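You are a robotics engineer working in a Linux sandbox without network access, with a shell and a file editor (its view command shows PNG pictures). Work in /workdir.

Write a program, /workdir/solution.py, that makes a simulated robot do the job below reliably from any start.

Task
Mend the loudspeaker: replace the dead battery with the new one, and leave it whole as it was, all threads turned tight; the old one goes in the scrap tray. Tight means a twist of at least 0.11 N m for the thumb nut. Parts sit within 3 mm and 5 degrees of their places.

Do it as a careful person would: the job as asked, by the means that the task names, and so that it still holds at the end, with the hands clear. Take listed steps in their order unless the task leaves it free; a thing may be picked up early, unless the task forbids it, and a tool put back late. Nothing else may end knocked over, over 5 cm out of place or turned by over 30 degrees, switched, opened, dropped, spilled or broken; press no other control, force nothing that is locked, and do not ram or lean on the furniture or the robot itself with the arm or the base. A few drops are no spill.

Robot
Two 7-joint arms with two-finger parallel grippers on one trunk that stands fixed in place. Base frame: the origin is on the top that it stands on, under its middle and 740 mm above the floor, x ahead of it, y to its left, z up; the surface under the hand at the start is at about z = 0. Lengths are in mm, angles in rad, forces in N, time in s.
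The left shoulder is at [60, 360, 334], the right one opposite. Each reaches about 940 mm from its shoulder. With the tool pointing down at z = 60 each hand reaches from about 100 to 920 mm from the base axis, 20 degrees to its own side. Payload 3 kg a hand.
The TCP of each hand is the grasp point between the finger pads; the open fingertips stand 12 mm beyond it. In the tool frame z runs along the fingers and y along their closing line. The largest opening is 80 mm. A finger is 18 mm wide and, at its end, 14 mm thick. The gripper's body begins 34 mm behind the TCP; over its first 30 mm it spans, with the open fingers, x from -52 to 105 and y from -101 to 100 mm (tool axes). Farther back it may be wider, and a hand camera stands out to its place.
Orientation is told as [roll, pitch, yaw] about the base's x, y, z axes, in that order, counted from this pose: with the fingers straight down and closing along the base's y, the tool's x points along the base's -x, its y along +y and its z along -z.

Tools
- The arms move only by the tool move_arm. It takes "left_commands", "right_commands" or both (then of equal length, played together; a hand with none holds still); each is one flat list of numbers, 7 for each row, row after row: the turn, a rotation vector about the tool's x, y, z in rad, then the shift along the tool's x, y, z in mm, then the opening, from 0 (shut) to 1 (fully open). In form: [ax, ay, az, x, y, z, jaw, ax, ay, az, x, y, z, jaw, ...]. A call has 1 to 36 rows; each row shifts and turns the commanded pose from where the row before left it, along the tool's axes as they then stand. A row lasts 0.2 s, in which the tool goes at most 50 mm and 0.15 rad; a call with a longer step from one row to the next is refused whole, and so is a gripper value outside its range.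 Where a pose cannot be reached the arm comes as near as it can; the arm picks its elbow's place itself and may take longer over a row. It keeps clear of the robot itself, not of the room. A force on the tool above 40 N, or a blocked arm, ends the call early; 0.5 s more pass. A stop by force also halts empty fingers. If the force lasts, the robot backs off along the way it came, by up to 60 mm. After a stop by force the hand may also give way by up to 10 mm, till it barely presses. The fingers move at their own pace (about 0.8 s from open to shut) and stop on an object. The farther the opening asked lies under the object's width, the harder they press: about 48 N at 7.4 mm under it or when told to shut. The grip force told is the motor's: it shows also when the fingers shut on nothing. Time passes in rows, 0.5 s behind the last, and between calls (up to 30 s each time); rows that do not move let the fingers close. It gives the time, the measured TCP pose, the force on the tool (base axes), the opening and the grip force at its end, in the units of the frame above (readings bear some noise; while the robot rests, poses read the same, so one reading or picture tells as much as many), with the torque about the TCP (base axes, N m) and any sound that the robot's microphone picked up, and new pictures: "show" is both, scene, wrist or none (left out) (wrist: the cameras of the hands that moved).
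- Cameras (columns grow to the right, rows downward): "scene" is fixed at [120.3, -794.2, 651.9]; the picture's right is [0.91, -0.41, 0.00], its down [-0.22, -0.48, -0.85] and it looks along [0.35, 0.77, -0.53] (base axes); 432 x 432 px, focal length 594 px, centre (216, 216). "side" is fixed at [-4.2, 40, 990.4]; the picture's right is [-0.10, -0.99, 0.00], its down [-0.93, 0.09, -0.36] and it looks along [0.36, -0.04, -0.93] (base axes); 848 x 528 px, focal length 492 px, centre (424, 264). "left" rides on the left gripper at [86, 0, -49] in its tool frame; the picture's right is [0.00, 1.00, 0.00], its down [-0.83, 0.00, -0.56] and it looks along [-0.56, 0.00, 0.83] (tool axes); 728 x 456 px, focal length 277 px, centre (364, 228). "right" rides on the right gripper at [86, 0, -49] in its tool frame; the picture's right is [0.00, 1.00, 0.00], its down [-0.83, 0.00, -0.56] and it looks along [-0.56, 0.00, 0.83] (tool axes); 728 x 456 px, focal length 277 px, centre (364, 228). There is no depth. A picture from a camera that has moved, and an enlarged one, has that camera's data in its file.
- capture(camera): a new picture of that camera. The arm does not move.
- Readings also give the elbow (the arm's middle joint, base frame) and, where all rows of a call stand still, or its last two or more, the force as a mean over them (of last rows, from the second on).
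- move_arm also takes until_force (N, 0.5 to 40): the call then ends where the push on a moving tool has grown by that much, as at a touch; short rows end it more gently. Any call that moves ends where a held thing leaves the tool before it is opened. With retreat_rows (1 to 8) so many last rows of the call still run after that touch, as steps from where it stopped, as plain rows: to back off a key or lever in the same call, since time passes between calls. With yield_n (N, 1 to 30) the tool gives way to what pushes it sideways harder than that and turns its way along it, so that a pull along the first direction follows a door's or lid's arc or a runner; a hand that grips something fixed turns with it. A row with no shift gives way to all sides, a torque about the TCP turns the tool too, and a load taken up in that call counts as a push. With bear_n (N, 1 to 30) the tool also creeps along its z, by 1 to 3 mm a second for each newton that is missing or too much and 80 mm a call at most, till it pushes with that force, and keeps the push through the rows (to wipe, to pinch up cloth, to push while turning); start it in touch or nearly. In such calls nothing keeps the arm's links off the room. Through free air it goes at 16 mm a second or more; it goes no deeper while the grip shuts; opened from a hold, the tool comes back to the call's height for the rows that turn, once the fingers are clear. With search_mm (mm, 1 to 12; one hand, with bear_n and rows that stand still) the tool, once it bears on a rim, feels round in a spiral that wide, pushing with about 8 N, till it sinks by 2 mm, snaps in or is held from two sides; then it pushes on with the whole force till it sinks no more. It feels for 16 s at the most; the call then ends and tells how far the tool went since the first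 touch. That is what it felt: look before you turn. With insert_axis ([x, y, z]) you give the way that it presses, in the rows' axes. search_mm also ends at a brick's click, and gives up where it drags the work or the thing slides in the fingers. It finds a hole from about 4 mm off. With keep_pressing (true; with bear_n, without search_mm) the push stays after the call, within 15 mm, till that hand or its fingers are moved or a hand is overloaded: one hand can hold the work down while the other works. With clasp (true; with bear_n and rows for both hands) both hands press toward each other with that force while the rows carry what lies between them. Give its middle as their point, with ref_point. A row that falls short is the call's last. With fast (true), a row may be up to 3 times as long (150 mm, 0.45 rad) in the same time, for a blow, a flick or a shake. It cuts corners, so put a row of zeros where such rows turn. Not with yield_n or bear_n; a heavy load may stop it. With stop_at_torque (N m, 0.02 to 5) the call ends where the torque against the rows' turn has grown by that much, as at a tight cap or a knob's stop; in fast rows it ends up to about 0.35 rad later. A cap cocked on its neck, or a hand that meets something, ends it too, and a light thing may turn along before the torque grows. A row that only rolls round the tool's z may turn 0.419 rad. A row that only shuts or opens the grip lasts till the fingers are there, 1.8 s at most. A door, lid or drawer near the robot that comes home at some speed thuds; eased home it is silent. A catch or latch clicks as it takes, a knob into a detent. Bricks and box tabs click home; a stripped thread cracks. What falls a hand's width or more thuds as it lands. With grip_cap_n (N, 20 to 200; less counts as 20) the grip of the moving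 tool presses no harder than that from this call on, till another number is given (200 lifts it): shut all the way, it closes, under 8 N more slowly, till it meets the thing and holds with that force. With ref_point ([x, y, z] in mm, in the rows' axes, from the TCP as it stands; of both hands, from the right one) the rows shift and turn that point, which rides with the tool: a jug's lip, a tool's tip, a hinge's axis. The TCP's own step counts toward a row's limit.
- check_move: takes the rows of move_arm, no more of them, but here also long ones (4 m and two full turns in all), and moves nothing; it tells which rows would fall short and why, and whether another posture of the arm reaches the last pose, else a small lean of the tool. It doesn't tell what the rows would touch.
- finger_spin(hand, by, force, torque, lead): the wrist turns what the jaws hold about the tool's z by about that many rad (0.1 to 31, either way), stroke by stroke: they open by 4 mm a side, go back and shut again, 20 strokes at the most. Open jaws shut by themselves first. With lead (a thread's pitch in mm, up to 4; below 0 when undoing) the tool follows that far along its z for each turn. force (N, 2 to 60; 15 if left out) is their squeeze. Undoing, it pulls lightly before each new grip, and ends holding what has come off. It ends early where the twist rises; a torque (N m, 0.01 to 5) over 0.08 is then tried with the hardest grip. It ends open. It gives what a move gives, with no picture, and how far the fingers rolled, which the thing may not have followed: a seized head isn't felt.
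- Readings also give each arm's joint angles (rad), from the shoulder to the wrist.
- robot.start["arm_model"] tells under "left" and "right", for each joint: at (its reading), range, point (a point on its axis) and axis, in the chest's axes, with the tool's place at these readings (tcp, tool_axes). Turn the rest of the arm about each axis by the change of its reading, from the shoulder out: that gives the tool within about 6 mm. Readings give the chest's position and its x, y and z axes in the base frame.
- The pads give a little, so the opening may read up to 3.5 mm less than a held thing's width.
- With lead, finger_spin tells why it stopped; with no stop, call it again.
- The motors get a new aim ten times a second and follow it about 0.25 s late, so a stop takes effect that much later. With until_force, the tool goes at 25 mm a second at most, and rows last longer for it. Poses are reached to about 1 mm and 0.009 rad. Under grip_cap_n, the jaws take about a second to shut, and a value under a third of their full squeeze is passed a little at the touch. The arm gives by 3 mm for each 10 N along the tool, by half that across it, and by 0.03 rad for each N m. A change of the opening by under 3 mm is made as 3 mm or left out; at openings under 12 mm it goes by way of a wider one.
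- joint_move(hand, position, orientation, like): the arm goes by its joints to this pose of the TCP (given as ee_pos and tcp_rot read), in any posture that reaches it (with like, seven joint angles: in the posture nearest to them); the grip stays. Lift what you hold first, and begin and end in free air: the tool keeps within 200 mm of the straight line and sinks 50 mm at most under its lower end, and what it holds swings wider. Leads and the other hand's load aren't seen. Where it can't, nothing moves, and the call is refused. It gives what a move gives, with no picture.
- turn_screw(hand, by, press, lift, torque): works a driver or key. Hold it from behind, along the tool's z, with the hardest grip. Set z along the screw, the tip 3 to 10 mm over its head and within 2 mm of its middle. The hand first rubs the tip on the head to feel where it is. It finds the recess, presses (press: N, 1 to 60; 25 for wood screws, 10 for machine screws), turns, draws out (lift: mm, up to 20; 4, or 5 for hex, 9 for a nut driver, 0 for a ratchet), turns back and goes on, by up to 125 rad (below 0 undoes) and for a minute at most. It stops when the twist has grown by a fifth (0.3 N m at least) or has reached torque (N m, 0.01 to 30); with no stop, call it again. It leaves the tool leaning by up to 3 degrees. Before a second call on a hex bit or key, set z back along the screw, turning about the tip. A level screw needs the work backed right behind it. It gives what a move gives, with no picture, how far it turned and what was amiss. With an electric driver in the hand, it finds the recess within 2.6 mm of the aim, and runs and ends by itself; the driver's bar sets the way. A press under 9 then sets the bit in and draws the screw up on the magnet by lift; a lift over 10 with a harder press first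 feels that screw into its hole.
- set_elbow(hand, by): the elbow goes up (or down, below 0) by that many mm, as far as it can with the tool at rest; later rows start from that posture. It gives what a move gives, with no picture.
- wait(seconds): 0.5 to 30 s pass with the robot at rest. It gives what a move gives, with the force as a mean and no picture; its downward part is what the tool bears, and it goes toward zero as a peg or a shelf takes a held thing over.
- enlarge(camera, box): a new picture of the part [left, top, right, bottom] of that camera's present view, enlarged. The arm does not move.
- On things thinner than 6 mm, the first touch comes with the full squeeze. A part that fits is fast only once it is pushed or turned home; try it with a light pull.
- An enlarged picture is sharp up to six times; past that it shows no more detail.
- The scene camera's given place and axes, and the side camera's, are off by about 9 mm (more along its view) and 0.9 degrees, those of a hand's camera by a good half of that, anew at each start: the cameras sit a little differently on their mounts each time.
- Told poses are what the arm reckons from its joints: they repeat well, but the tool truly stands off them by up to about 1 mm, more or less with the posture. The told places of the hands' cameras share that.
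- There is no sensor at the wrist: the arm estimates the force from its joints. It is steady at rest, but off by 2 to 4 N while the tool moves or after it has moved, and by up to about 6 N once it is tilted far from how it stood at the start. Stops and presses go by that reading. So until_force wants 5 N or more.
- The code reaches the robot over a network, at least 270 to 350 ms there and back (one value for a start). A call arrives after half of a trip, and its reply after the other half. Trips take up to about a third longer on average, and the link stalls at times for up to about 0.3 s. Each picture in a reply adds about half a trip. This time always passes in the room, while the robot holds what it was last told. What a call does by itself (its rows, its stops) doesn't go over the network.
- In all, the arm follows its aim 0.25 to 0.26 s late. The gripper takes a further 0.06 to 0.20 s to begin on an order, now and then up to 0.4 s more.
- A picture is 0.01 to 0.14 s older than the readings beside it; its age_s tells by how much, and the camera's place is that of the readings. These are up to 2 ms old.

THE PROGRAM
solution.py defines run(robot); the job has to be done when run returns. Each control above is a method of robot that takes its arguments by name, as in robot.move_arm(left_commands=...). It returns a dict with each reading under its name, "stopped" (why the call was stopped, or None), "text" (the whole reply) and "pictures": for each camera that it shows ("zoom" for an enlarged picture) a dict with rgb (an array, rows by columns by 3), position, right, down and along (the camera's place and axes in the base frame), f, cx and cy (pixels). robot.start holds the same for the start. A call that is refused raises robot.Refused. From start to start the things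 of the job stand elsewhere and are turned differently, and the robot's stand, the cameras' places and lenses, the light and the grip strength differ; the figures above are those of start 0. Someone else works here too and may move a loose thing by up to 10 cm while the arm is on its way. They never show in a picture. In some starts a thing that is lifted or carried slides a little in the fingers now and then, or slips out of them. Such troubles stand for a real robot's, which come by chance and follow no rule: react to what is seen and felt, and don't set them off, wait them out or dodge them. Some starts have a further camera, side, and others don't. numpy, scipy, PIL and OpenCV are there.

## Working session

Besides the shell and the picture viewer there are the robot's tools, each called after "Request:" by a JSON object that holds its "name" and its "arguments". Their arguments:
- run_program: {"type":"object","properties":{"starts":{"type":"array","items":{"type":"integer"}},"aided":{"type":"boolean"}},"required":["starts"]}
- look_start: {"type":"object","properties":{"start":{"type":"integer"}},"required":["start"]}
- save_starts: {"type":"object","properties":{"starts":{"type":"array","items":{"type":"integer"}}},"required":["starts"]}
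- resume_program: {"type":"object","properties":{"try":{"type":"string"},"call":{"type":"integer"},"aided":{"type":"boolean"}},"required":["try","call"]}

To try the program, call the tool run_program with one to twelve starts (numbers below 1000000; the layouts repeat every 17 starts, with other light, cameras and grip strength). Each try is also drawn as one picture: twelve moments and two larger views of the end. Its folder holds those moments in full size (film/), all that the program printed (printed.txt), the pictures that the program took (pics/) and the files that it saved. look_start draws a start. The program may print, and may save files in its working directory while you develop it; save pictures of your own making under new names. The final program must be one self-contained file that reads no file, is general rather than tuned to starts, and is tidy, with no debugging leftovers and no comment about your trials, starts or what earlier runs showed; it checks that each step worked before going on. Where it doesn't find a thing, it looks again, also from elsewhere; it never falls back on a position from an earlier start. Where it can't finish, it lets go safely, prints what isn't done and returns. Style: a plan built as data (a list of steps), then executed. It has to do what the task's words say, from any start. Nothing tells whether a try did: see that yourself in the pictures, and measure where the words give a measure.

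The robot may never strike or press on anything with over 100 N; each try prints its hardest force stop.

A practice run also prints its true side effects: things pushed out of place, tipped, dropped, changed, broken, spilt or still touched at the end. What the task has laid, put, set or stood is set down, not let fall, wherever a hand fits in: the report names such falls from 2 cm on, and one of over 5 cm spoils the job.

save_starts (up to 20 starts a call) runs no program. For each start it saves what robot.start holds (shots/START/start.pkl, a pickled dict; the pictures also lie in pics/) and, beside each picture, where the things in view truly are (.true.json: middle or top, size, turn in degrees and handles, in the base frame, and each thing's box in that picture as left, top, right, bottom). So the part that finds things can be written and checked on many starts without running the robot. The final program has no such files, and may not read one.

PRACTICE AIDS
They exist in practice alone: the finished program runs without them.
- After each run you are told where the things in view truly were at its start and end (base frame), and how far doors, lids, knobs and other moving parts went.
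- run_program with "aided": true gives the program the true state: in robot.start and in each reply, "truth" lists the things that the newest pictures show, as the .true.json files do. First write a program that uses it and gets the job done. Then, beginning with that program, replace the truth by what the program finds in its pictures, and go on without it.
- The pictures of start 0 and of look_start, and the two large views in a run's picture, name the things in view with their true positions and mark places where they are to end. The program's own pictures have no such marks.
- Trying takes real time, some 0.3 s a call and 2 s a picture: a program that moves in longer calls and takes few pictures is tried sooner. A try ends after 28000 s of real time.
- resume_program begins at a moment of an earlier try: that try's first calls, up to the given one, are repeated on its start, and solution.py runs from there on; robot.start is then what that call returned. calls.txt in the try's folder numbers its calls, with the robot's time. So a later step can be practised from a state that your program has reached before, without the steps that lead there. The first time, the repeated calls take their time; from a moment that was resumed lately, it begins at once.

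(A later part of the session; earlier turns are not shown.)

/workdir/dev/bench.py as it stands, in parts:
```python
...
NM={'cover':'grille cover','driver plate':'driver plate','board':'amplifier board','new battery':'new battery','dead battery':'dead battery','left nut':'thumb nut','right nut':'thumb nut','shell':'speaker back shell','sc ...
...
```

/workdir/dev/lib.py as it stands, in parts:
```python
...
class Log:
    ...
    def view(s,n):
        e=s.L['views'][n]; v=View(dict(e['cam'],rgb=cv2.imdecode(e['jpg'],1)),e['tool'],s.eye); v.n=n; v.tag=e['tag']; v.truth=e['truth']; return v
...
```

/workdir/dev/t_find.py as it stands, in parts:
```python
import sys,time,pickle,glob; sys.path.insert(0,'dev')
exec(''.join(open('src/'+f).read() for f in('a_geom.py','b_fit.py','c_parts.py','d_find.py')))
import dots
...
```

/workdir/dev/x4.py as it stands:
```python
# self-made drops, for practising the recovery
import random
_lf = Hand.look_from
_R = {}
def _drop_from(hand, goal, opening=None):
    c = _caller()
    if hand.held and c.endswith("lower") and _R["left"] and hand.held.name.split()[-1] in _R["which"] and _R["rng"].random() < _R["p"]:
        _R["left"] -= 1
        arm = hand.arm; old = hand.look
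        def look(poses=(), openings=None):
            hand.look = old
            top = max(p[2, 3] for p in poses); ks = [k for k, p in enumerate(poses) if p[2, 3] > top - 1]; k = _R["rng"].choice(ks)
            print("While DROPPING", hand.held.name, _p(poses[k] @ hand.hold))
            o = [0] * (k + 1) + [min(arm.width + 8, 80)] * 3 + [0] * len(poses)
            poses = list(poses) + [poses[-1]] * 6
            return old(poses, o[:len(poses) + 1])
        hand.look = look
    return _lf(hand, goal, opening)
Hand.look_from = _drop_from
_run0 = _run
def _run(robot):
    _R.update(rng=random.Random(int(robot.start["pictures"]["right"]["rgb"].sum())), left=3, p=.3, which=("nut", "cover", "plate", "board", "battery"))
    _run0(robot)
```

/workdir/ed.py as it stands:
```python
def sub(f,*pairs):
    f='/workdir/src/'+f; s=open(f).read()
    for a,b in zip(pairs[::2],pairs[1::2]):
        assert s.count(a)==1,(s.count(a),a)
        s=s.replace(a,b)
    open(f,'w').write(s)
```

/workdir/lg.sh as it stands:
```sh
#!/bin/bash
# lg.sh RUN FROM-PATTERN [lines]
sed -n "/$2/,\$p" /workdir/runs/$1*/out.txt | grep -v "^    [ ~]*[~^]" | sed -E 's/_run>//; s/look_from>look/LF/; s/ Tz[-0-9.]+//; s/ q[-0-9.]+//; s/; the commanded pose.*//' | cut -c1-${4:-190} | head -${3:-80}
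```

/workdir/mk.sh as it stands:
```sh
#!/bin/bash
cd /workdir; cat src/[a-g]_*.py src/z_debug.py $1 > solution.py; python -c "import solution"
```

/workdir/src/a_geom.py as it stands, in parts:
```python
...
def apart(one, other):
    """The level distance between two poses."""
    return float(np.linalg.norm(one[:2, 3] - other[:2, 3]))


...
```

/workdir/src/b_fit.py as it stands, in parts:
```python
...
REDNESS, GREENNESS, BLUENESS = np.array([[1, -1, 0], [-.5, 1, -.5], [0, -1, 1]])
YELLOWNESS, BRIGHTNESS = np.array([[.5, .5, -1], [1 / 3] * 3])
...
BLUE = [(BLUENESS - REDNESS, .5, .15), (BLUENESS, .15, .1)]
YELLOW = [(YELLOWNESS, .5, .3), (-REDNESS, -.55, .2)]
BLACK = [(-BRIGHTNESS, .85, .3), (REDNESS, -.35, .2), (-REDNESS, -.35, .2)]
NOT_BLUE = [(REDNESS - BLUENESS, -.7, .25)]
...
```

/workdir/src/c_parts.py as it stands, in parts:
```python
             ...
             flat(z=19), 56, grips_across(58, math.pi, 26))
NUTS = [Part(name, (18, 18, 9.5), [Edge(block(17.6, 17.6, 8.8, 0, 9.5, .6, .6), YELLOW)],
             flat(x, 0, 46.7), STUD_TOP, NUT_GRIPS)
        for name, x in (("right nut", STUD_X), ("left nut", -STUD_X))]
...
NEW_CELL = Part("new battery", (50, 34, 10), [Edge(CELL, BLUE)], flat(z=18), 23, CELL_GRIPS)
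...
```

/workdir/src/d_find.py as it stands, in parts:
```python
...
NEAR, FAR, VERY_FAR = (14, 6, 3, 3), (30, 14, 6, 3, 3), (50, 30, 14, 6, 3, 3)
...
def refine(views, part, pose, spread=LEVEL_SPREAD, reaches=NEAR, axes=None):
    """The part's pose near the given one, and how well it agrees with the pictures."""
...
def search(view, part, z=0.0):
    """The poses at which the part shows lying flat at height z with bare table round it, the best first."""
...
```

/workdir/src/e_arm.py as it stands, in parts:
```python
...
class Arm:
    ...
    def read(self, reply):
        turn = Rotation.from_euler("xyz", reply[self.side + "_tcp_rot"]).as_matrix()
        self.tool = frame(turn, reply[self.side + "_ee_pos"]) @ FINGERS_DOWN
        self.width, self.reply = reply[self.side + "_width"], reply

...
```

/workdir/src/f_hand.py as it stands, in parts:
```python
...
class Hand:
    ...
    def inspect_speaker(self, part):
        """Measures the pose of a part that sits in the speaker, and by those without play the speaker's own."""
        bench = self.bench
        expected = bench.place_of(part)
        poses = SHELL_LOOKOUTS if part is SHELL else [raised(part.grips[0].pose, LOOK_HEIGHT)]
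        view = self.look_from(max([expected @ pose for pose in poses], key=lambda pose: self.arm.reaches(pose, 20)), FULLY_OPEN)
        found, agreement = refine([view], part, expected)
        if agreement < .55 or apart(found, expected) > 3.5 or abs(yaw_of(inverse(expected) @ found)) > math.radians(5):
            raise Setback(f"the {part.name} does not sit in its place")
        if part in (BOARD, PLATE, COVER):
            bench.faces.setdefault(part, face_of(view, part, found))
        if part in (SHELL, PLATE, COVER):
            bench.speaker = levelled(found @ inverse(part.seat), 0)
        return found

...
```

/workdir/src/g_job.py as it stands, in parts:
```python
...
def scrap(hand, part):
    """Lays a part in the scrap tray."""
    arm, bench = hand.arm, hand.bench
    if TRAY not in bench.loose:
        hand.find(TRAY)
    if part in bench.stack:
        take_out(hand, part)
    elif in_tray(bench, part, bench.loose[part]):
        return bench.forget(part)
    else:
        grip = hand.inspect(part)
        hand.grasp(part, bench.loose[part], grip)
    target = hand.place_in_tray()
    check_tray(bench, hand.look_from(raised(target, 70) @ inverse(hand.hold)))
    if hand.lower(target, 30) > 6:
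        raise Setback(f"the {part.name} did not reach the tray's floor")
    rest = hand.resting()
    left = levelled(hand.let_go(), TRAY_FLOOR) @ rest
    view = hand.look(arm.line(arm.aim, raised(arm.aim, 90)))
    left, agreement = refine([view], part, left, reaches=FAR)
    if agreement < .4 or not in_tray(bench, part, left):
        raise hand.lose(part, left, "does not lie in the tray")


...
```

```bash
cd /workdir && cat > /tmp/e4.py <<'EOF'
from ed import sub
sub('b_fit.py', 'YELLOW = [(YELLOWNESS, .5, .3), (-REDNESS, -.55, .2)]', 'YELLOW = [(YELLOWNESS, .5, .3), (-REDNESS, -.55, .2)]\nBRASS = [(YELLOWNESS + .15 * BRIGHTNESS, .27, .17), (-REDNESS, -.55, .2)]')
sub('c_parts.py', '.6, .6), YELLOW)]', '.6, .6), BRASS)]')
sub('g_job.py', 'left, agreement = refine([view], part, left, reaches=FAR)', 'left, agreement = refine([view], part, left, reaches=(30, 14, 6))',
 '    if agreement < .4 or not in_tray', '    if agreement < .5 or not in_tray')
sub('f_hand.py', 'if agreement < .55 or apart(found, expected) > 3.5', 'if agreement < .45 or apart(found, expected) > 3.5')
EOF
PYTHONPATH=/workdir python /tmp/e4.py; cat > dev/t_search.py <<'EOF'
exec(open('dev/bench.py').read().split("if __name__")[0])
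S=defaultdict(list); k=0
for d in sorted(glob.glob('runs/03[134]*')):
    L=Log(d[5:]); vs=[i for i,e in enumerate(L.L['views']) if 'survey' in e['tag'] and e['truth']]
    for i in vs[1::4]:
        v=L.view(i)
        for part in (NUTS[0],NEW_CELL):
            T=[o for o in v.truth if o['name']==NM[part.name] and 'centre' in o and o['foot_top_z'][0]<1 and (o.get('tilt') or 0)<2]
            F=search(v,part)
            for t in T:
                e=min([math.dist(p[:2,3],t['centre'][:2]) for p in F],default=99); S[part.name].append(e)
                if e>5: print('miss',d,i,part.name,t['centre'],round(e))
            for p in F:
                if all(math.dist(p[:2,3],t['centre'][:2])>8 for t in T): S['false '+part.name].append((d[5:],i,p[:2,3].round().tolist()))
for k,r in S.items(): print(k,len(r),r[:25] if 'false' in k else np.percentile(r,[50,95,100]).round(1))
EOF
time python dev/t_search.py
```

```text
false right nut 61 [('031_start51', 12, [317.0, 115.0]), ('031_start51', 12, [316.0, -14.0]), ('031_start52', 12, [266.0, 36.0]), ('031_start52', 12, [267.0, 166.0]), ('031_start53', 12, [316.0, 165.0]), ('031_start53', 12, [316.0, 36.0]), ('031_start54', 12, [316.0, 87.0]), ('031_start54', 12, [316.0, 217.0]), ('031_start55', 12, [316.0, 216.0]), ('031_start55', 12, [316.0, 86.0]), ('031_start56', 12, [314.0, 186.0]), ('031_start56', 12, [315.0, 315.0]), ('031_start57', 12, [265.0, 87.0]), ('031_start57', 12, [266.0, 216.0]), ('031_start58', 12, [265.0, 36.0]), ('031_start58', 12, [266.0, 165.0]), ('031_start58', 82, [206.0, 83.0]), ('031_start59', 12, [315.0, -13.0]), ('031_start59', 12, [316.0, 116.0]), ('031_start60', 12, [316.0, 216.0]), ('031_start60', 12, [315.0, 86.0]), ('031_start61', 12, [315.0, 316.0]), ('031_start61', 12, [315.0, 187.0]), ('031_start62',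 12, [315.0, 217.0]), ('031_start62', 12, [314.0, 87.0])]
new battery 58 [1.  2.4 2.7]
false new battery 209 [('031_start51', 12, [302.0, -50.0]), ('031_start51', 12, [344.0, -42.0]), ('031_start51', 36, [344.0, 97.0]), ('031_start51', 36, [295.0, 97.0]), ('031_start51', 36, [303.0, -50.0]), ('031_start51', 36, [344.0, -42.0]), ('031_start51', 61, [335.0, -50.0]), ('031_start51', 61, [302.0, -50.0]), ('031_start52', 12, [244.0, 9.0]), ('031_start52', 12, [285.0, 1.0]), ('031_start52', 36, [243.0, 148.0]), ('031_start52', 36, [284.0, 1.0]), ('031_start52', 36, [251.0, 1.0]), ('031_start52', 61, [293.0, 9.0]), ('031_start52', 61, [252.0, 1.0]), ('031_start53', 12, [344.0, 8.0]), ('031_start53', 12, [302.0, 0.0]), ('031_start53', 36, [344.0, 147.0]), ('031_start53', 36, [343.0, 8.0]), ('031_start53', 36, [294.0, 9.0]), ('031_start53', 61, [335.0, -0.0]), ('031_start53', 61, [302.0, 0.0]), ('031_start53', 82, [297.0, 148.0]), ('031_start53', 82, [294.0, 8.0]), ('031_start53', 82, [334.0, 0.0])]
right nut 101 [0.9 1.9 2.1]
real	0m22.912s
user	0m37.162s
sys	0m0.243s
```

```bash
cd /workdir && ./mk.sh dev/x4.py
```

```text
(no output)
```

Request:
{"name": "run_program", "arguments": {"starts": [67,68,69,70,71,72], "aided": true}}

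```text
start 67: the program ran to its end; ended at 494 s after 132 calls; force stops 0; side effects: none; picture: runs/037_start67/film.png
truly, at the start (base frame, mm): new battery middle [398.0, 226.0, 5.0], turned 51.0 degrees; grille cover middle [268.0, 230.0, 40.0], turned -90.0 degrees; scrap tray top [275.0, -2.0, 4.0], turned -111.0 degrees; leaflet middle [549.0, 303.0, 133.0], turned -88.0 degrees; scrap tray middle [275.0, -2.0, 12.0], turned 69.0 degrees; speaker back shell middle [268.0, 230.0, 28.0], turned -90.0 degrees; power bank sleeve middle [418.0, -225.0, 41.0], turned -90.0 degrees
truly, at the end (base frame, mm): new battery middle [398.0, 226.0, 5.0], turned 51.0 degrees; amplifier board middle [268.0, 230.0, 34.0], turned -90.0 degrees; driver plate middle [354.0, 335.0, 8.0], turned -90.0 degrees; thumb nut middle [355.0, 95.0, 5.0], turned 26.0 degrees; thumb nut middle [190.0, 49.0, 5.0], turned 34.0 degrees; grille cover middle [414.0, -25.0, 21.0], turned -90.0 degrees; scrap tray top [275.0, -2.0, 4.0], turned -111.0 degrees; speaker back shell middle [268.0, 230.0, 28.0], turned -90.0 degrees; leaflet middle [549.0, 303.0, 133.0], turned -88.0 degrees; scrap tray middle [275.0, -2.0, 12.0], turned 69.0 degrees
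While DROPPING board (268.6 230.9 175.0 | -89.8 t0.1)
While trying to take out the board: the board slipped out of the fingers.
While trying to take out the board: a pose was out of reach.
While trying to take out the board: a pose was out of reach.
While trying to take out the board: a pose was out of reach.
While trying to take out the board: a pose was out of reach.
Not done: take out the board; put the dead battery in the scrap tray; put in the new battery; put back the board; put back the driver plate; screw the right nut cpu 21

start 68: the program ran to its end; ended at 287 s after 82 calls; force stops 0; side effects: sp nut0 is still touched; picture: runs/037_start68/film.png
truly, at the start (base frame, mm): new battery middle [201.0, -104.0, 5.0], turned -62.0 degrees; grille cover middle [318.0, 30.0, 40.0], turned -90.0 degrees; scrap tray top [366.0, -155.0, 4.0], turned -103.0 degrees; power bank sleeve middle [468.0, -425.0, 41.0], turned -90.0 degrees; leaflet middle [586.0, -18.0, 133.0], turned -95.0 degrees; upper cell spacer middle [403.0, -490.0, 12.0], turned -90.0 degrees; leaflet middle [637.0, -690.0, 133.0], turned -90.0 degrees; lower cell spacer middle [338.0, -490.0, 7.0], turned -90.0 degrees; speaker back shell middle [318.0, 30.0, 28.0], turned -90.0 degrees; round cell middle [258.0, -380.0, 36.0], turned -90.0 degrees; round cell middle [258.0, -414.0, 36.0], turned -90.0 degrees; round cell middle [258.0, -448.0, 36.0], turned -90.0 degrees; round cell middle [258.0, -482.0, 36.0], turned -90.0 degrees; power bank top plate middle [478.0, -690.0, 4.0], turned -90.0 degrees; scrap tray middle [366.0, -155.0, 12.0], turned 77.0 degrees
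truly, at the end (base frame, mm): new battery middle [201.0, -104.0, 5.0], turned -62.0 degrees; amplifier board middle [318.0, 30.0, 34.0], turned -89.0 degrees; driver plate middle [318.0, 30.0, 39.0], turned -90.0 degrees; thumb nut middle [317.0, 89.0, 59.0], turned 113.0 degrees; thumb nut middle [267.0, 232.0, 5.0], turned 120.0 degrees; grille cover middle [204.0, 35.0, 21.0], turned -90.0 degrees; scrap tray top [366.0, -155.0, 4.0], turned -103.0 degrees; speaker back shell middle [318.0, 30.0, 28.0], turned -90.0 degrees; scrap tray middle [366.0, -155.0, 12.0], turned 77.0 degrees; leaflet middle [586.0, -18.0, 133.0], turned -95.0 degrees
While DROPPING cover (205.0 35.0 91.0 | -90.0 t0.0)
While trying to take off the cover: the cover slipped out of the fingers.
While DROPPING left nut (317.3 88.2 73.0 | -89.0 t0.2)
CRASH Traceback (most recent call last): cpu 8

start 69: the program ran to its end; ended at 840 s after 237 calls; force stops 0; side effects: none; picture: runs/037_start69/film.png
truly, at the start (base frame, mm): new battery middle [153.0, 117.0, 5.0], turned -145.0 degrees; grille cover middle [268.0, 80.0, 40.0], turned -90.0 degrees; scrap tray top [216.0, -171.0, 4.0], turned 133.0 degrees; leaflet middle [509.0, 50.0, 133.0], turned -84.0 degrees; power bank sleeve middle [418.0, -375.0, 41.0], turned -90.0 degrees; scrap tray middle [216.0, -171.0, 12.0], turned -47.0 degrees; upper cell spacer middle [353.0, -440.0, 12.0], turned -90.0 degrees
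truly, at the end (base frame, mm): new battery middle [268.0, 81.0, 23.0], turned -90.0 degrees; grille cover middle [268.0, 80.0, 40.0], turned -90.0 degrees; dead battery middle [220.0, -167.0, 9.0], turned -138.0 degrees; scrap tray top [216.0, -171.0, 4.0], turned 133.0 degrees; leaflet middle [509.0, 50.0, 133.0], turned -84.0 degrees; speaker back shell middle [268.0, 80.0, 28.0], turned -90.0 degrees; scrap tray middle [216.0, -171.0, 12.0], turned -47.0 degrees
While DROPPING left nut (323.3 -102.7 73.1 | -158.6 t0.0)
While trying to unscrew the left nut: the left nut slipped out of the fingers.
While DROPPING board (248.0 24.4 73.0 | -52.0 t0.2)
While trying to take out the board: the board slipped out of the fingers.
While DROPPING board (207.2 -37.0 55.0 | -21.4 t3.0)
While trying to take out the board: the board slipped out of the fingers.
The loudspeaker is mended. cpu 30

start 70: the program ran to its end; ended at 372 s after 107 calls; force stops 0; side effects: none; picture: runs/037_start70/film.png
truly, at the start (base frame, mm): new battery middle [222.0, -42.0, 5.0], turned -56.0 degrees; grille cover middle [318.0, 80.0, 40.0], turned -90.0 degrees; scrap tray top [383.0, -163.0, 4.0], turned 73.0 degrees; leaflet middle [613.0, 176.0, 133.0], turned -96.0 degrees; speaker back shell middle [318.0, 80.0, 28.0], turned -90.0 degrees; power bank sleeve middle [468.0, -375.0, 41.0], turned -90.0 degrees; scrap tray middle [383.0, -163.0, 12.0], turned -107.0 degrees
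truly, at the end (base frame, mm): new battery middle [222.0, -42.0, 5.0], turned -56.0 degrees; amplifier board middle [318.0, 80.0, 34.0], turned -90.0 degrees; driver plate middle [338.0, 190.0, 12.0], turned -59.0 degrees; thumb nut middle [283.0, 272.0, 5.0], turned 117.0 degrees; thumb nut middle [400.0, 200.0, 5.0], turned 123.0 degrees; grille cover middle [205.0, 110.0, 21.0], turned -90.0 degrees; scrap tray top [383.0, -163.0, 4.0], turned 73.0 degrees; leaflet middle [613.0, 176.0, 133.0], turned -96.0 degrees; speaker back shell middle [318.0, 80.0, 28.0], turned -90.0 degrees
While DROPPING left nut (286.0 252.0 73.0 | -89.6 t0.0)
While trying to unscrew the left nut: the left nut slipped out of the fingers.
While DROPPING driver plate (332.9 176.6 73.0 | -89.9 t0.1)
While trying to take out the driver plate: the driver plate slipped out of the fingers.
While trying to take out the driver plate: a pose was out of reach.
While trying to take out the driver plate: a pose was out of reach.
While trying to take out the driver plate: a pose was out of reach.
While trying to take out the driver plate: a pose was out of reach.
Not done: take out the driver plate; take out the board; put the dead battery in the scrap tray; put in the new battery; put back the board; put back the driver cpu 12

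start 71: the program ran to its end; ended at 345 s after 99 calls; force stops 0; side effects: none; picture: runs/037_start71/film.png
truly, at the start (base frame, mm): new battery middle [352.0, -41.0, 5.0], turned -27.0 degrees; grille cover middle [318.0, 130.0, 40.0], turned -90.0 degrees; scrap tray top [374.0, -181.0, 4.0], turned 103.0 degrees; leaflet middle [583.0, 198.0, 133.0], turned -93.0 degrees; power bank sleeve middle [468.0, -325.0, 41.0], turned -90.0 degrees; scrap tray middle [374.0, -181.0, 12.0], turned -77.0 degrees; upper cell spacer middle [403.0, -390.0, 12.0], turned -90.0 degrees; round cell middle [258.0, -280.0, 36.0], turned -90.0 degrees; speaker back shell middle [318.0, 130.0, 28.0], turned -90.0 degrees; round cell middle [258.0, -314.0, 36.0], turned -90.0 degrees; lower cell spacer middle [338.0, -390.0, 7.0], turned -90.0 degrees; round cell middle [258.0, -348.0, 36.0], turned -90.0 degrees
truly, at the end (base frame, mm): new battery middle [352.0, -41.0, 5.0], turned -27.0 degrees; driver plate middle [318.0, 130.0, 39.0], turned -89.0 degrees; thumb nut middle [343.0, 256.0, 5.0], turned 74.0 degrees; grille cover middle [205.0, 126.0, 21.0], turned -90.0 degrees; scrap tray top [374.0, -181.0, 4.0], turned 103.0 degrees; leaflet middle [583.0, 198.0, 133.0], turned -93.0 degrees; speaker back shell middle [318.0, 130.0, 28.0], turned -90.0 degrees
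While DROPPING right nut (205.0 -25.0 73.7 | -90.0 t0.0)
While trying to unscrew the right nut: the right nut slipped out of the fingers.
While DROPPING left nut (339.2 242.7 73.4 | -127.3 t0.1)
While trying to unscrew the left nut: the left nut slipped out of the fingers.
While trying to unscrew the left nut: a pose was out of reach.
While trying to unscrew the left nut: a pose was out of reach.
While trying to unscrew the left nut: a pose was out of reach.
While trying to unscrew the left nut: a pose was out of reach.
Not done: unscrew the left nut; take out the driver plate; take out the board; put the dead battery in the scrap tray; put in the new battery; put back the boar cpu 11

start 72: the program ran to its end; ended at 501 s after 139 calls; force stops 0; side effects: none; picture: runs/037_start72/film.png
truly, at the start (base frame, mm): new battery middle [405.0, -39.0, 5.0], turned -126.0 degrees; grille cover middle [318.0, 130.0, 40.0], turned -90.0 degrees; scrap tray top [258.0, -100.0, 4.0], turned 55.0 degrees; power bank sleeve middle [468.0, -325.0, 41.0], turned -90.0 degrees; leaflet middle [576.0, 37.0, 133.0], turned -83.0 degrees; speaker back shell middle [318.0, 130.0, 28.0], turned -90.0 degrees; upper cell spacer middle [403.0, -390.0, 12.0], turned -90.0 degrees
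truly, at the end (base frame, mm): new battery middle [405.0, -39.0, 5.0], turned -126.0 degrees; amplifier board middle [318.0, 130.0, 34.0], turned -90.0 degrees; driver plate middle [360.0, 249.0, 11.0], turned -89.0 degrees; thumb nut middle [295.0, 335.0, 5.0], turned 118.0 degrees; thumb nut middle [369.0, -131.0, 5.0], turned 73.0 degrees; grille cover middle [205.0, 125.0, 21.0], turned -90.0 degrees; scrap tray top [258.0, -100.0, 4.0], turned 55.0 degrees; speaker back shell middle [318.0, 130.0, 28.0], turned -90.0 degrees; leaflet middle [576.0, 37.0, 133.0], turned -83.0 degrees
While DROPPING cover (205.0 125.0 91.0 | -89.9 t0.0)
While trying to take off the cover: the cover slipped out of the fingers.
While DROPPING right nut (312.3 144.5 73.2 | -89.0 t0.1)
While trying to unscrew the right nut: the right nut slipped out of the fingers.
While DROPPING driver plate (354.7 236.1 73.0 | -89.6 t0.1)
While trying to take out the driver plate: the driver plate slipped out of the fingers.
While trying to take out the driver plate: a pose was out of reach.
While trying to take out the driver plate: a pose was out of reach.
While trying to take out the driver plate: a pose was out of reach.
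While trying to take out the driver plate: a pose was out of reach.
Not done: take out the driver plate; take out the board; put the dead battery in the scrap tray; put in the new battery; put back the board; put back the driver cpu 19
```

```bash
cd /workdir && for s in 67 70 71 72; do echo == $s; grep -h "out of reach," runs/037_start$s/out.txt | sed -E 's/_run>//; s/look_from>look/LF/; s/ Tz[-0-9.]+//; s/right hand out of reach, approached as far as the arm can//' | cut -c1-300 | head -2; done; grep -A22 CRASH runs/037_start68/out.txt | grep -v "^    [ ~]*[~^]" | tail -12
```

```text
== 67
#109 t392 recover>set_right>inspect>find>_drop_from>LF (309.9 310.2 319.3 | 89.8 t17.2) d[9.9, -38.3, -0.7] F[0.8, -1.5, 1.2] w80.0 q0.0 : row 9 (row 9: the arm is stretched; short by 40.0 mm and 0.0 rad)
#116 t425 remove>inspect>find>_drop_from>LF (309.4 310.5 319.5 | 90.0 t17.2) d[9.4, -38.0, -0.5] F[0.0, -0.9, 0.2] w80.0 q0.0 : row 9 (row 9: the arm is stretched; short by 39.0 mm and 0.0 rad)
== 70
#96 t338 recover>locate>_drop_from>LF (355.9 292.6 319.1 | 89.9 t17.4) d[0.2, -15.4, -0.9] F[0.0, 1.4, 0.5] w80.0 q0.3 : row 5 (row 5: the arm is stretched; short by 16.0 mm and 0.0 rad)
#99 t348 recover>locate>_drop_from>LF (355.9 293.7 320.3 | 90.0 t17.1) d[0.2, -14.3, 0.3] F[0.8, 0.5, -0.7] w80.0 q0.1 : row 4 (row 4: the arm is stretched; short by 15.0 mm and 0.0 rad)
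== 71
#87 t311 recover>locate>_drop_from>LF (370.7 287.0 320.0 | 89.7 t17.2) d[0.6, -21.0, 0.0] F[1.2, -0.1, 1.7] w80.0 q0.2 : row 5 (row 5: the arm is stretched; short by 21.0 mm and 0.0 rad)
#90 t321 recover>locate>_drop_from>LF (369.4 287.4 319.8 | 90.2 t17.1) d[-0.7, -20.6, -0.2] F[2.0, 0.2, 1.8] w80.0 q0.3 : row 5 (row 5: the arm is stretched; short by 21.0 mm and 0.0 rad)
== 72
#128 t469 recover>locate>_drop_from>LF (384.7 281.2 319.6 | 90.2 t17.2) d[-0.5, -26.8, -0.4] F[-0.1, -0.3, 0.1] w79.7 q0.1 : row 5 (row 5: the arm is stretched; short by 27.0 mm and 0.0 rad)
#131 t479 recover>locate>_drop_from>LF (384.9 281.3 319.4 | 89.6 t17.2) d[-0.3, -26.7, -0.6] F[0.8, -1.9, 0.9] w79.7 q0.0 : row 5 (row 5: the arm is stretched; short by 27.0 mm and 0.0 rad)
  File "solution.py", line 1416, in run
    if not carry_out(step, hand, robot.Refused):
  File "solution.py", line 1466, in carry_out
    return _carry(step, hand, refused)
  File "solution.py", line 1396, in carry_out
    step.action(hand, step.part)
  File "solution.py", line 1235, in remove
    hand.lay_aside()
  File "solution.py", line 1034, in lay_aside
    part, target = self.held, self.touch_down()
  File "solution.py", line 1024, in touch_down
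    if self.lower(target, 55) < 5:
```

```bash
cd /workdir && grep -A45 CRASH runs/037_start68/out.txt | grep -v "^    [ ~]*[~^]" | tail -9; ./lg.sh 037_start68 "DROPPING left" 4; echo; ./lg.sh 037_start67 "DROPPING board" 34 170
```

```text
  File "solution.py", line 778, in look
    self.move([*poses, poses[-1] if poses else self.arm.aim], openings, show="wrist")
  File "solution.py", line 773, in move
    if self.feel(poses, openings, **options):
  File "solution.py", line 767, in feel
    reason = self.arm.follow(poses, openings, **options)
  File "solution.py", line 623, in follow
    openings = np.broadcast_to(self.opening if openings is None else openings, len(poses))
While DROPPING left nut (317.3 88.2 73.0 | -89.0 t0.2)
CRASH Traceback (most recent call last):
  File "solution.py", line 1470, in run
    _run(robot)

While DROPPING board (268.6 230.9 175.0 | -89.8 t0.1)
#95 t326 remove>lay_aside>touch_down>lower>_drop_from>LF>look (490.4 -26.0 68.5 | 0.4 t0.2) d[-0.2, 0.0, -1.2] F[-1.3, -0.5, 0.1] w0.0 heard: thud
#96 t328 remove>lay_aside>touch_down>lower>_drop_from>LF>look (490.4 -26.0 68.5 | 0.4 t0.2) d[-0.2, 0.0, -1.2] F[-1.3, -0.5, 0.1] w0.0
While trying to take out the board: the board slipped out of the fingers.
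#97 t333 survey>_drop_from>LF (289.6 133.9 359.1 | 89.9 t16.9) d[0.5, -0.5, -0.9] F[1.1, -1.3, -1.1] w80.0
     spot v34 scrap tray (277.4 -0.8 0.0 | 68.4 t0.0)
     spot v34 new battery (400.0 225.9 -0.0 | 50.4 t0.0)
     spot v34 cover (414.6 -25.3 -0.0 | -90.3 t0.0)
     spot v34 right nut (189.7 49.2 -0.0 | 180.0 t0.0)
     spot v34 left nut (355.9 94.7 0.0 | -180.0 t0.0)
     spot v34 driver plate (356.1 335.9 -0.0 | -89.9 t0.0)
#98 t337 recover>locate>_drop_from>LF (449.7 -57.0 319.4 | 89.9 t16.9) d[-0.3, -0.0, -0.6] F[1.3, 0.3, 0.2] w80.0
#99 t340 recover>locate>_drop_from>LF (449.8 33.4 319.4 | 89.9 t16.9) d[-0.2, 0.4, -0.6] F[1.8, -2.9, -0.1] w80.0
#100 t343 recover>locate>_drop_from>LF (499.6 -147.0 319.7 | 89.9 t17.1) d[-0.4, -0.0, -0.3] F[-0.2, -0.4, -1.4] w80.0
     tri v35 board None a0.00 TRUE [([268.0, 230.0, 34.0], -90.0, 0, [29.0, 38.0])]
     tri v35 board (285.0 207.8 53.2 | -140.3 t173.2) a0.44 TRUE [([268.0, 230.0, 34.0], -90.0, 0, [29.0, 38.0])]
#101 t349 recover>locate>look_round>_drop_from>LF (285.7 208.3 143.8 | 89.8 t0.2) d[0.7, 0.5, 0.6] F[1.3, -2.1, -0.1] w80.0
#102 t353 recover>locate>look_round>_drop_from>LF (285.7 208.2 143.5 | 0.1 t0.2) d[0.7, 0.4, 0.3] F[1.1, 0.5, -0.8] w80.0
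#103 t360 recover>locate>look_round>_drop_from>LF (285.8 208.5 143.7 | 180.0 t0.1) d[0.8, 0.7, 0.5] F[0.2, -0.5, 0.2] w80.0
     tri v38 board (269.0 230.5 30.1 | 89.7 t1.8) a0.66 TRUE [([268.0, 230.0, 34.0], -90.0, 0, [29.0, 38.0])]
     grip 0 0 True
#104 t368 recover>set_right>inspect>_drop_from>LF (268.4 230.9 103.9 | -0.3 t1.7) d[-0.2, 0.3, -0.4] F[-0.3, -1.9, 2.7] w80.0
     fit v41 board (269.0 230.5 29.3 | -90.3 t1.8) -> (268.9 229.6 29.3 | -90.4 t1.8) a0.51 TRUE [268.0, 230.0] -90.0 0 z29.0
#105 t372 recover>set_right>inspect>find>_drop_from>LF (300.4 198.5 319.6 | 90.1 t17.1) d[0.4, 0.0, -0.4] F[-0.2, -2.1, -0.6] w80.0
     spot v42 board NOT SEEN
#106 t377 recover>set_right>inspect>find>_drop_from>LF (268.5 230.1 319.9 | -0.1 t17.4) d[0.5, -0.4, -0.1] F[-0.3, -1.3, 0.1] w80.0
     spot v43 board NOT SEEN
#107 t384 recover>set_right>inspect>find>_drop_from>LF (332.3 229.8 320.1 | 179.8 t17.0) d[0.3, -0.7, 0.1] F[0.0, -1.7, -0.6] w80.0
     spot v44 board NOT SEEN
#108 t388 recover>set_right>inspect>find>_drop_from>LF (379.8 48.3 319.3 | 89.9 t17.4) d[-0.2, -0.2, -0.7] F[0.9, 0.2, 0.2] w80.0
     spot v45 board NOT SEEN
#109 t392 recover>set_right>inspect>find>_drop_from>LF (309.9 310.2 319.3 | 89.8 t17.2) d[9.9, -38.3, -0.7] F[0.8, -1.5, 1.2] w80.0 right hand out of reach, approached as
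While trying to take out the board: a pose was out of reach.
#110 t395 survey>_drop_from>LF (289.9 134.3 360.2 | 89.9 t17.1) d[0.8, -0.1, 0.2] F[0.9, 0.4, -0.7] w80.0
```

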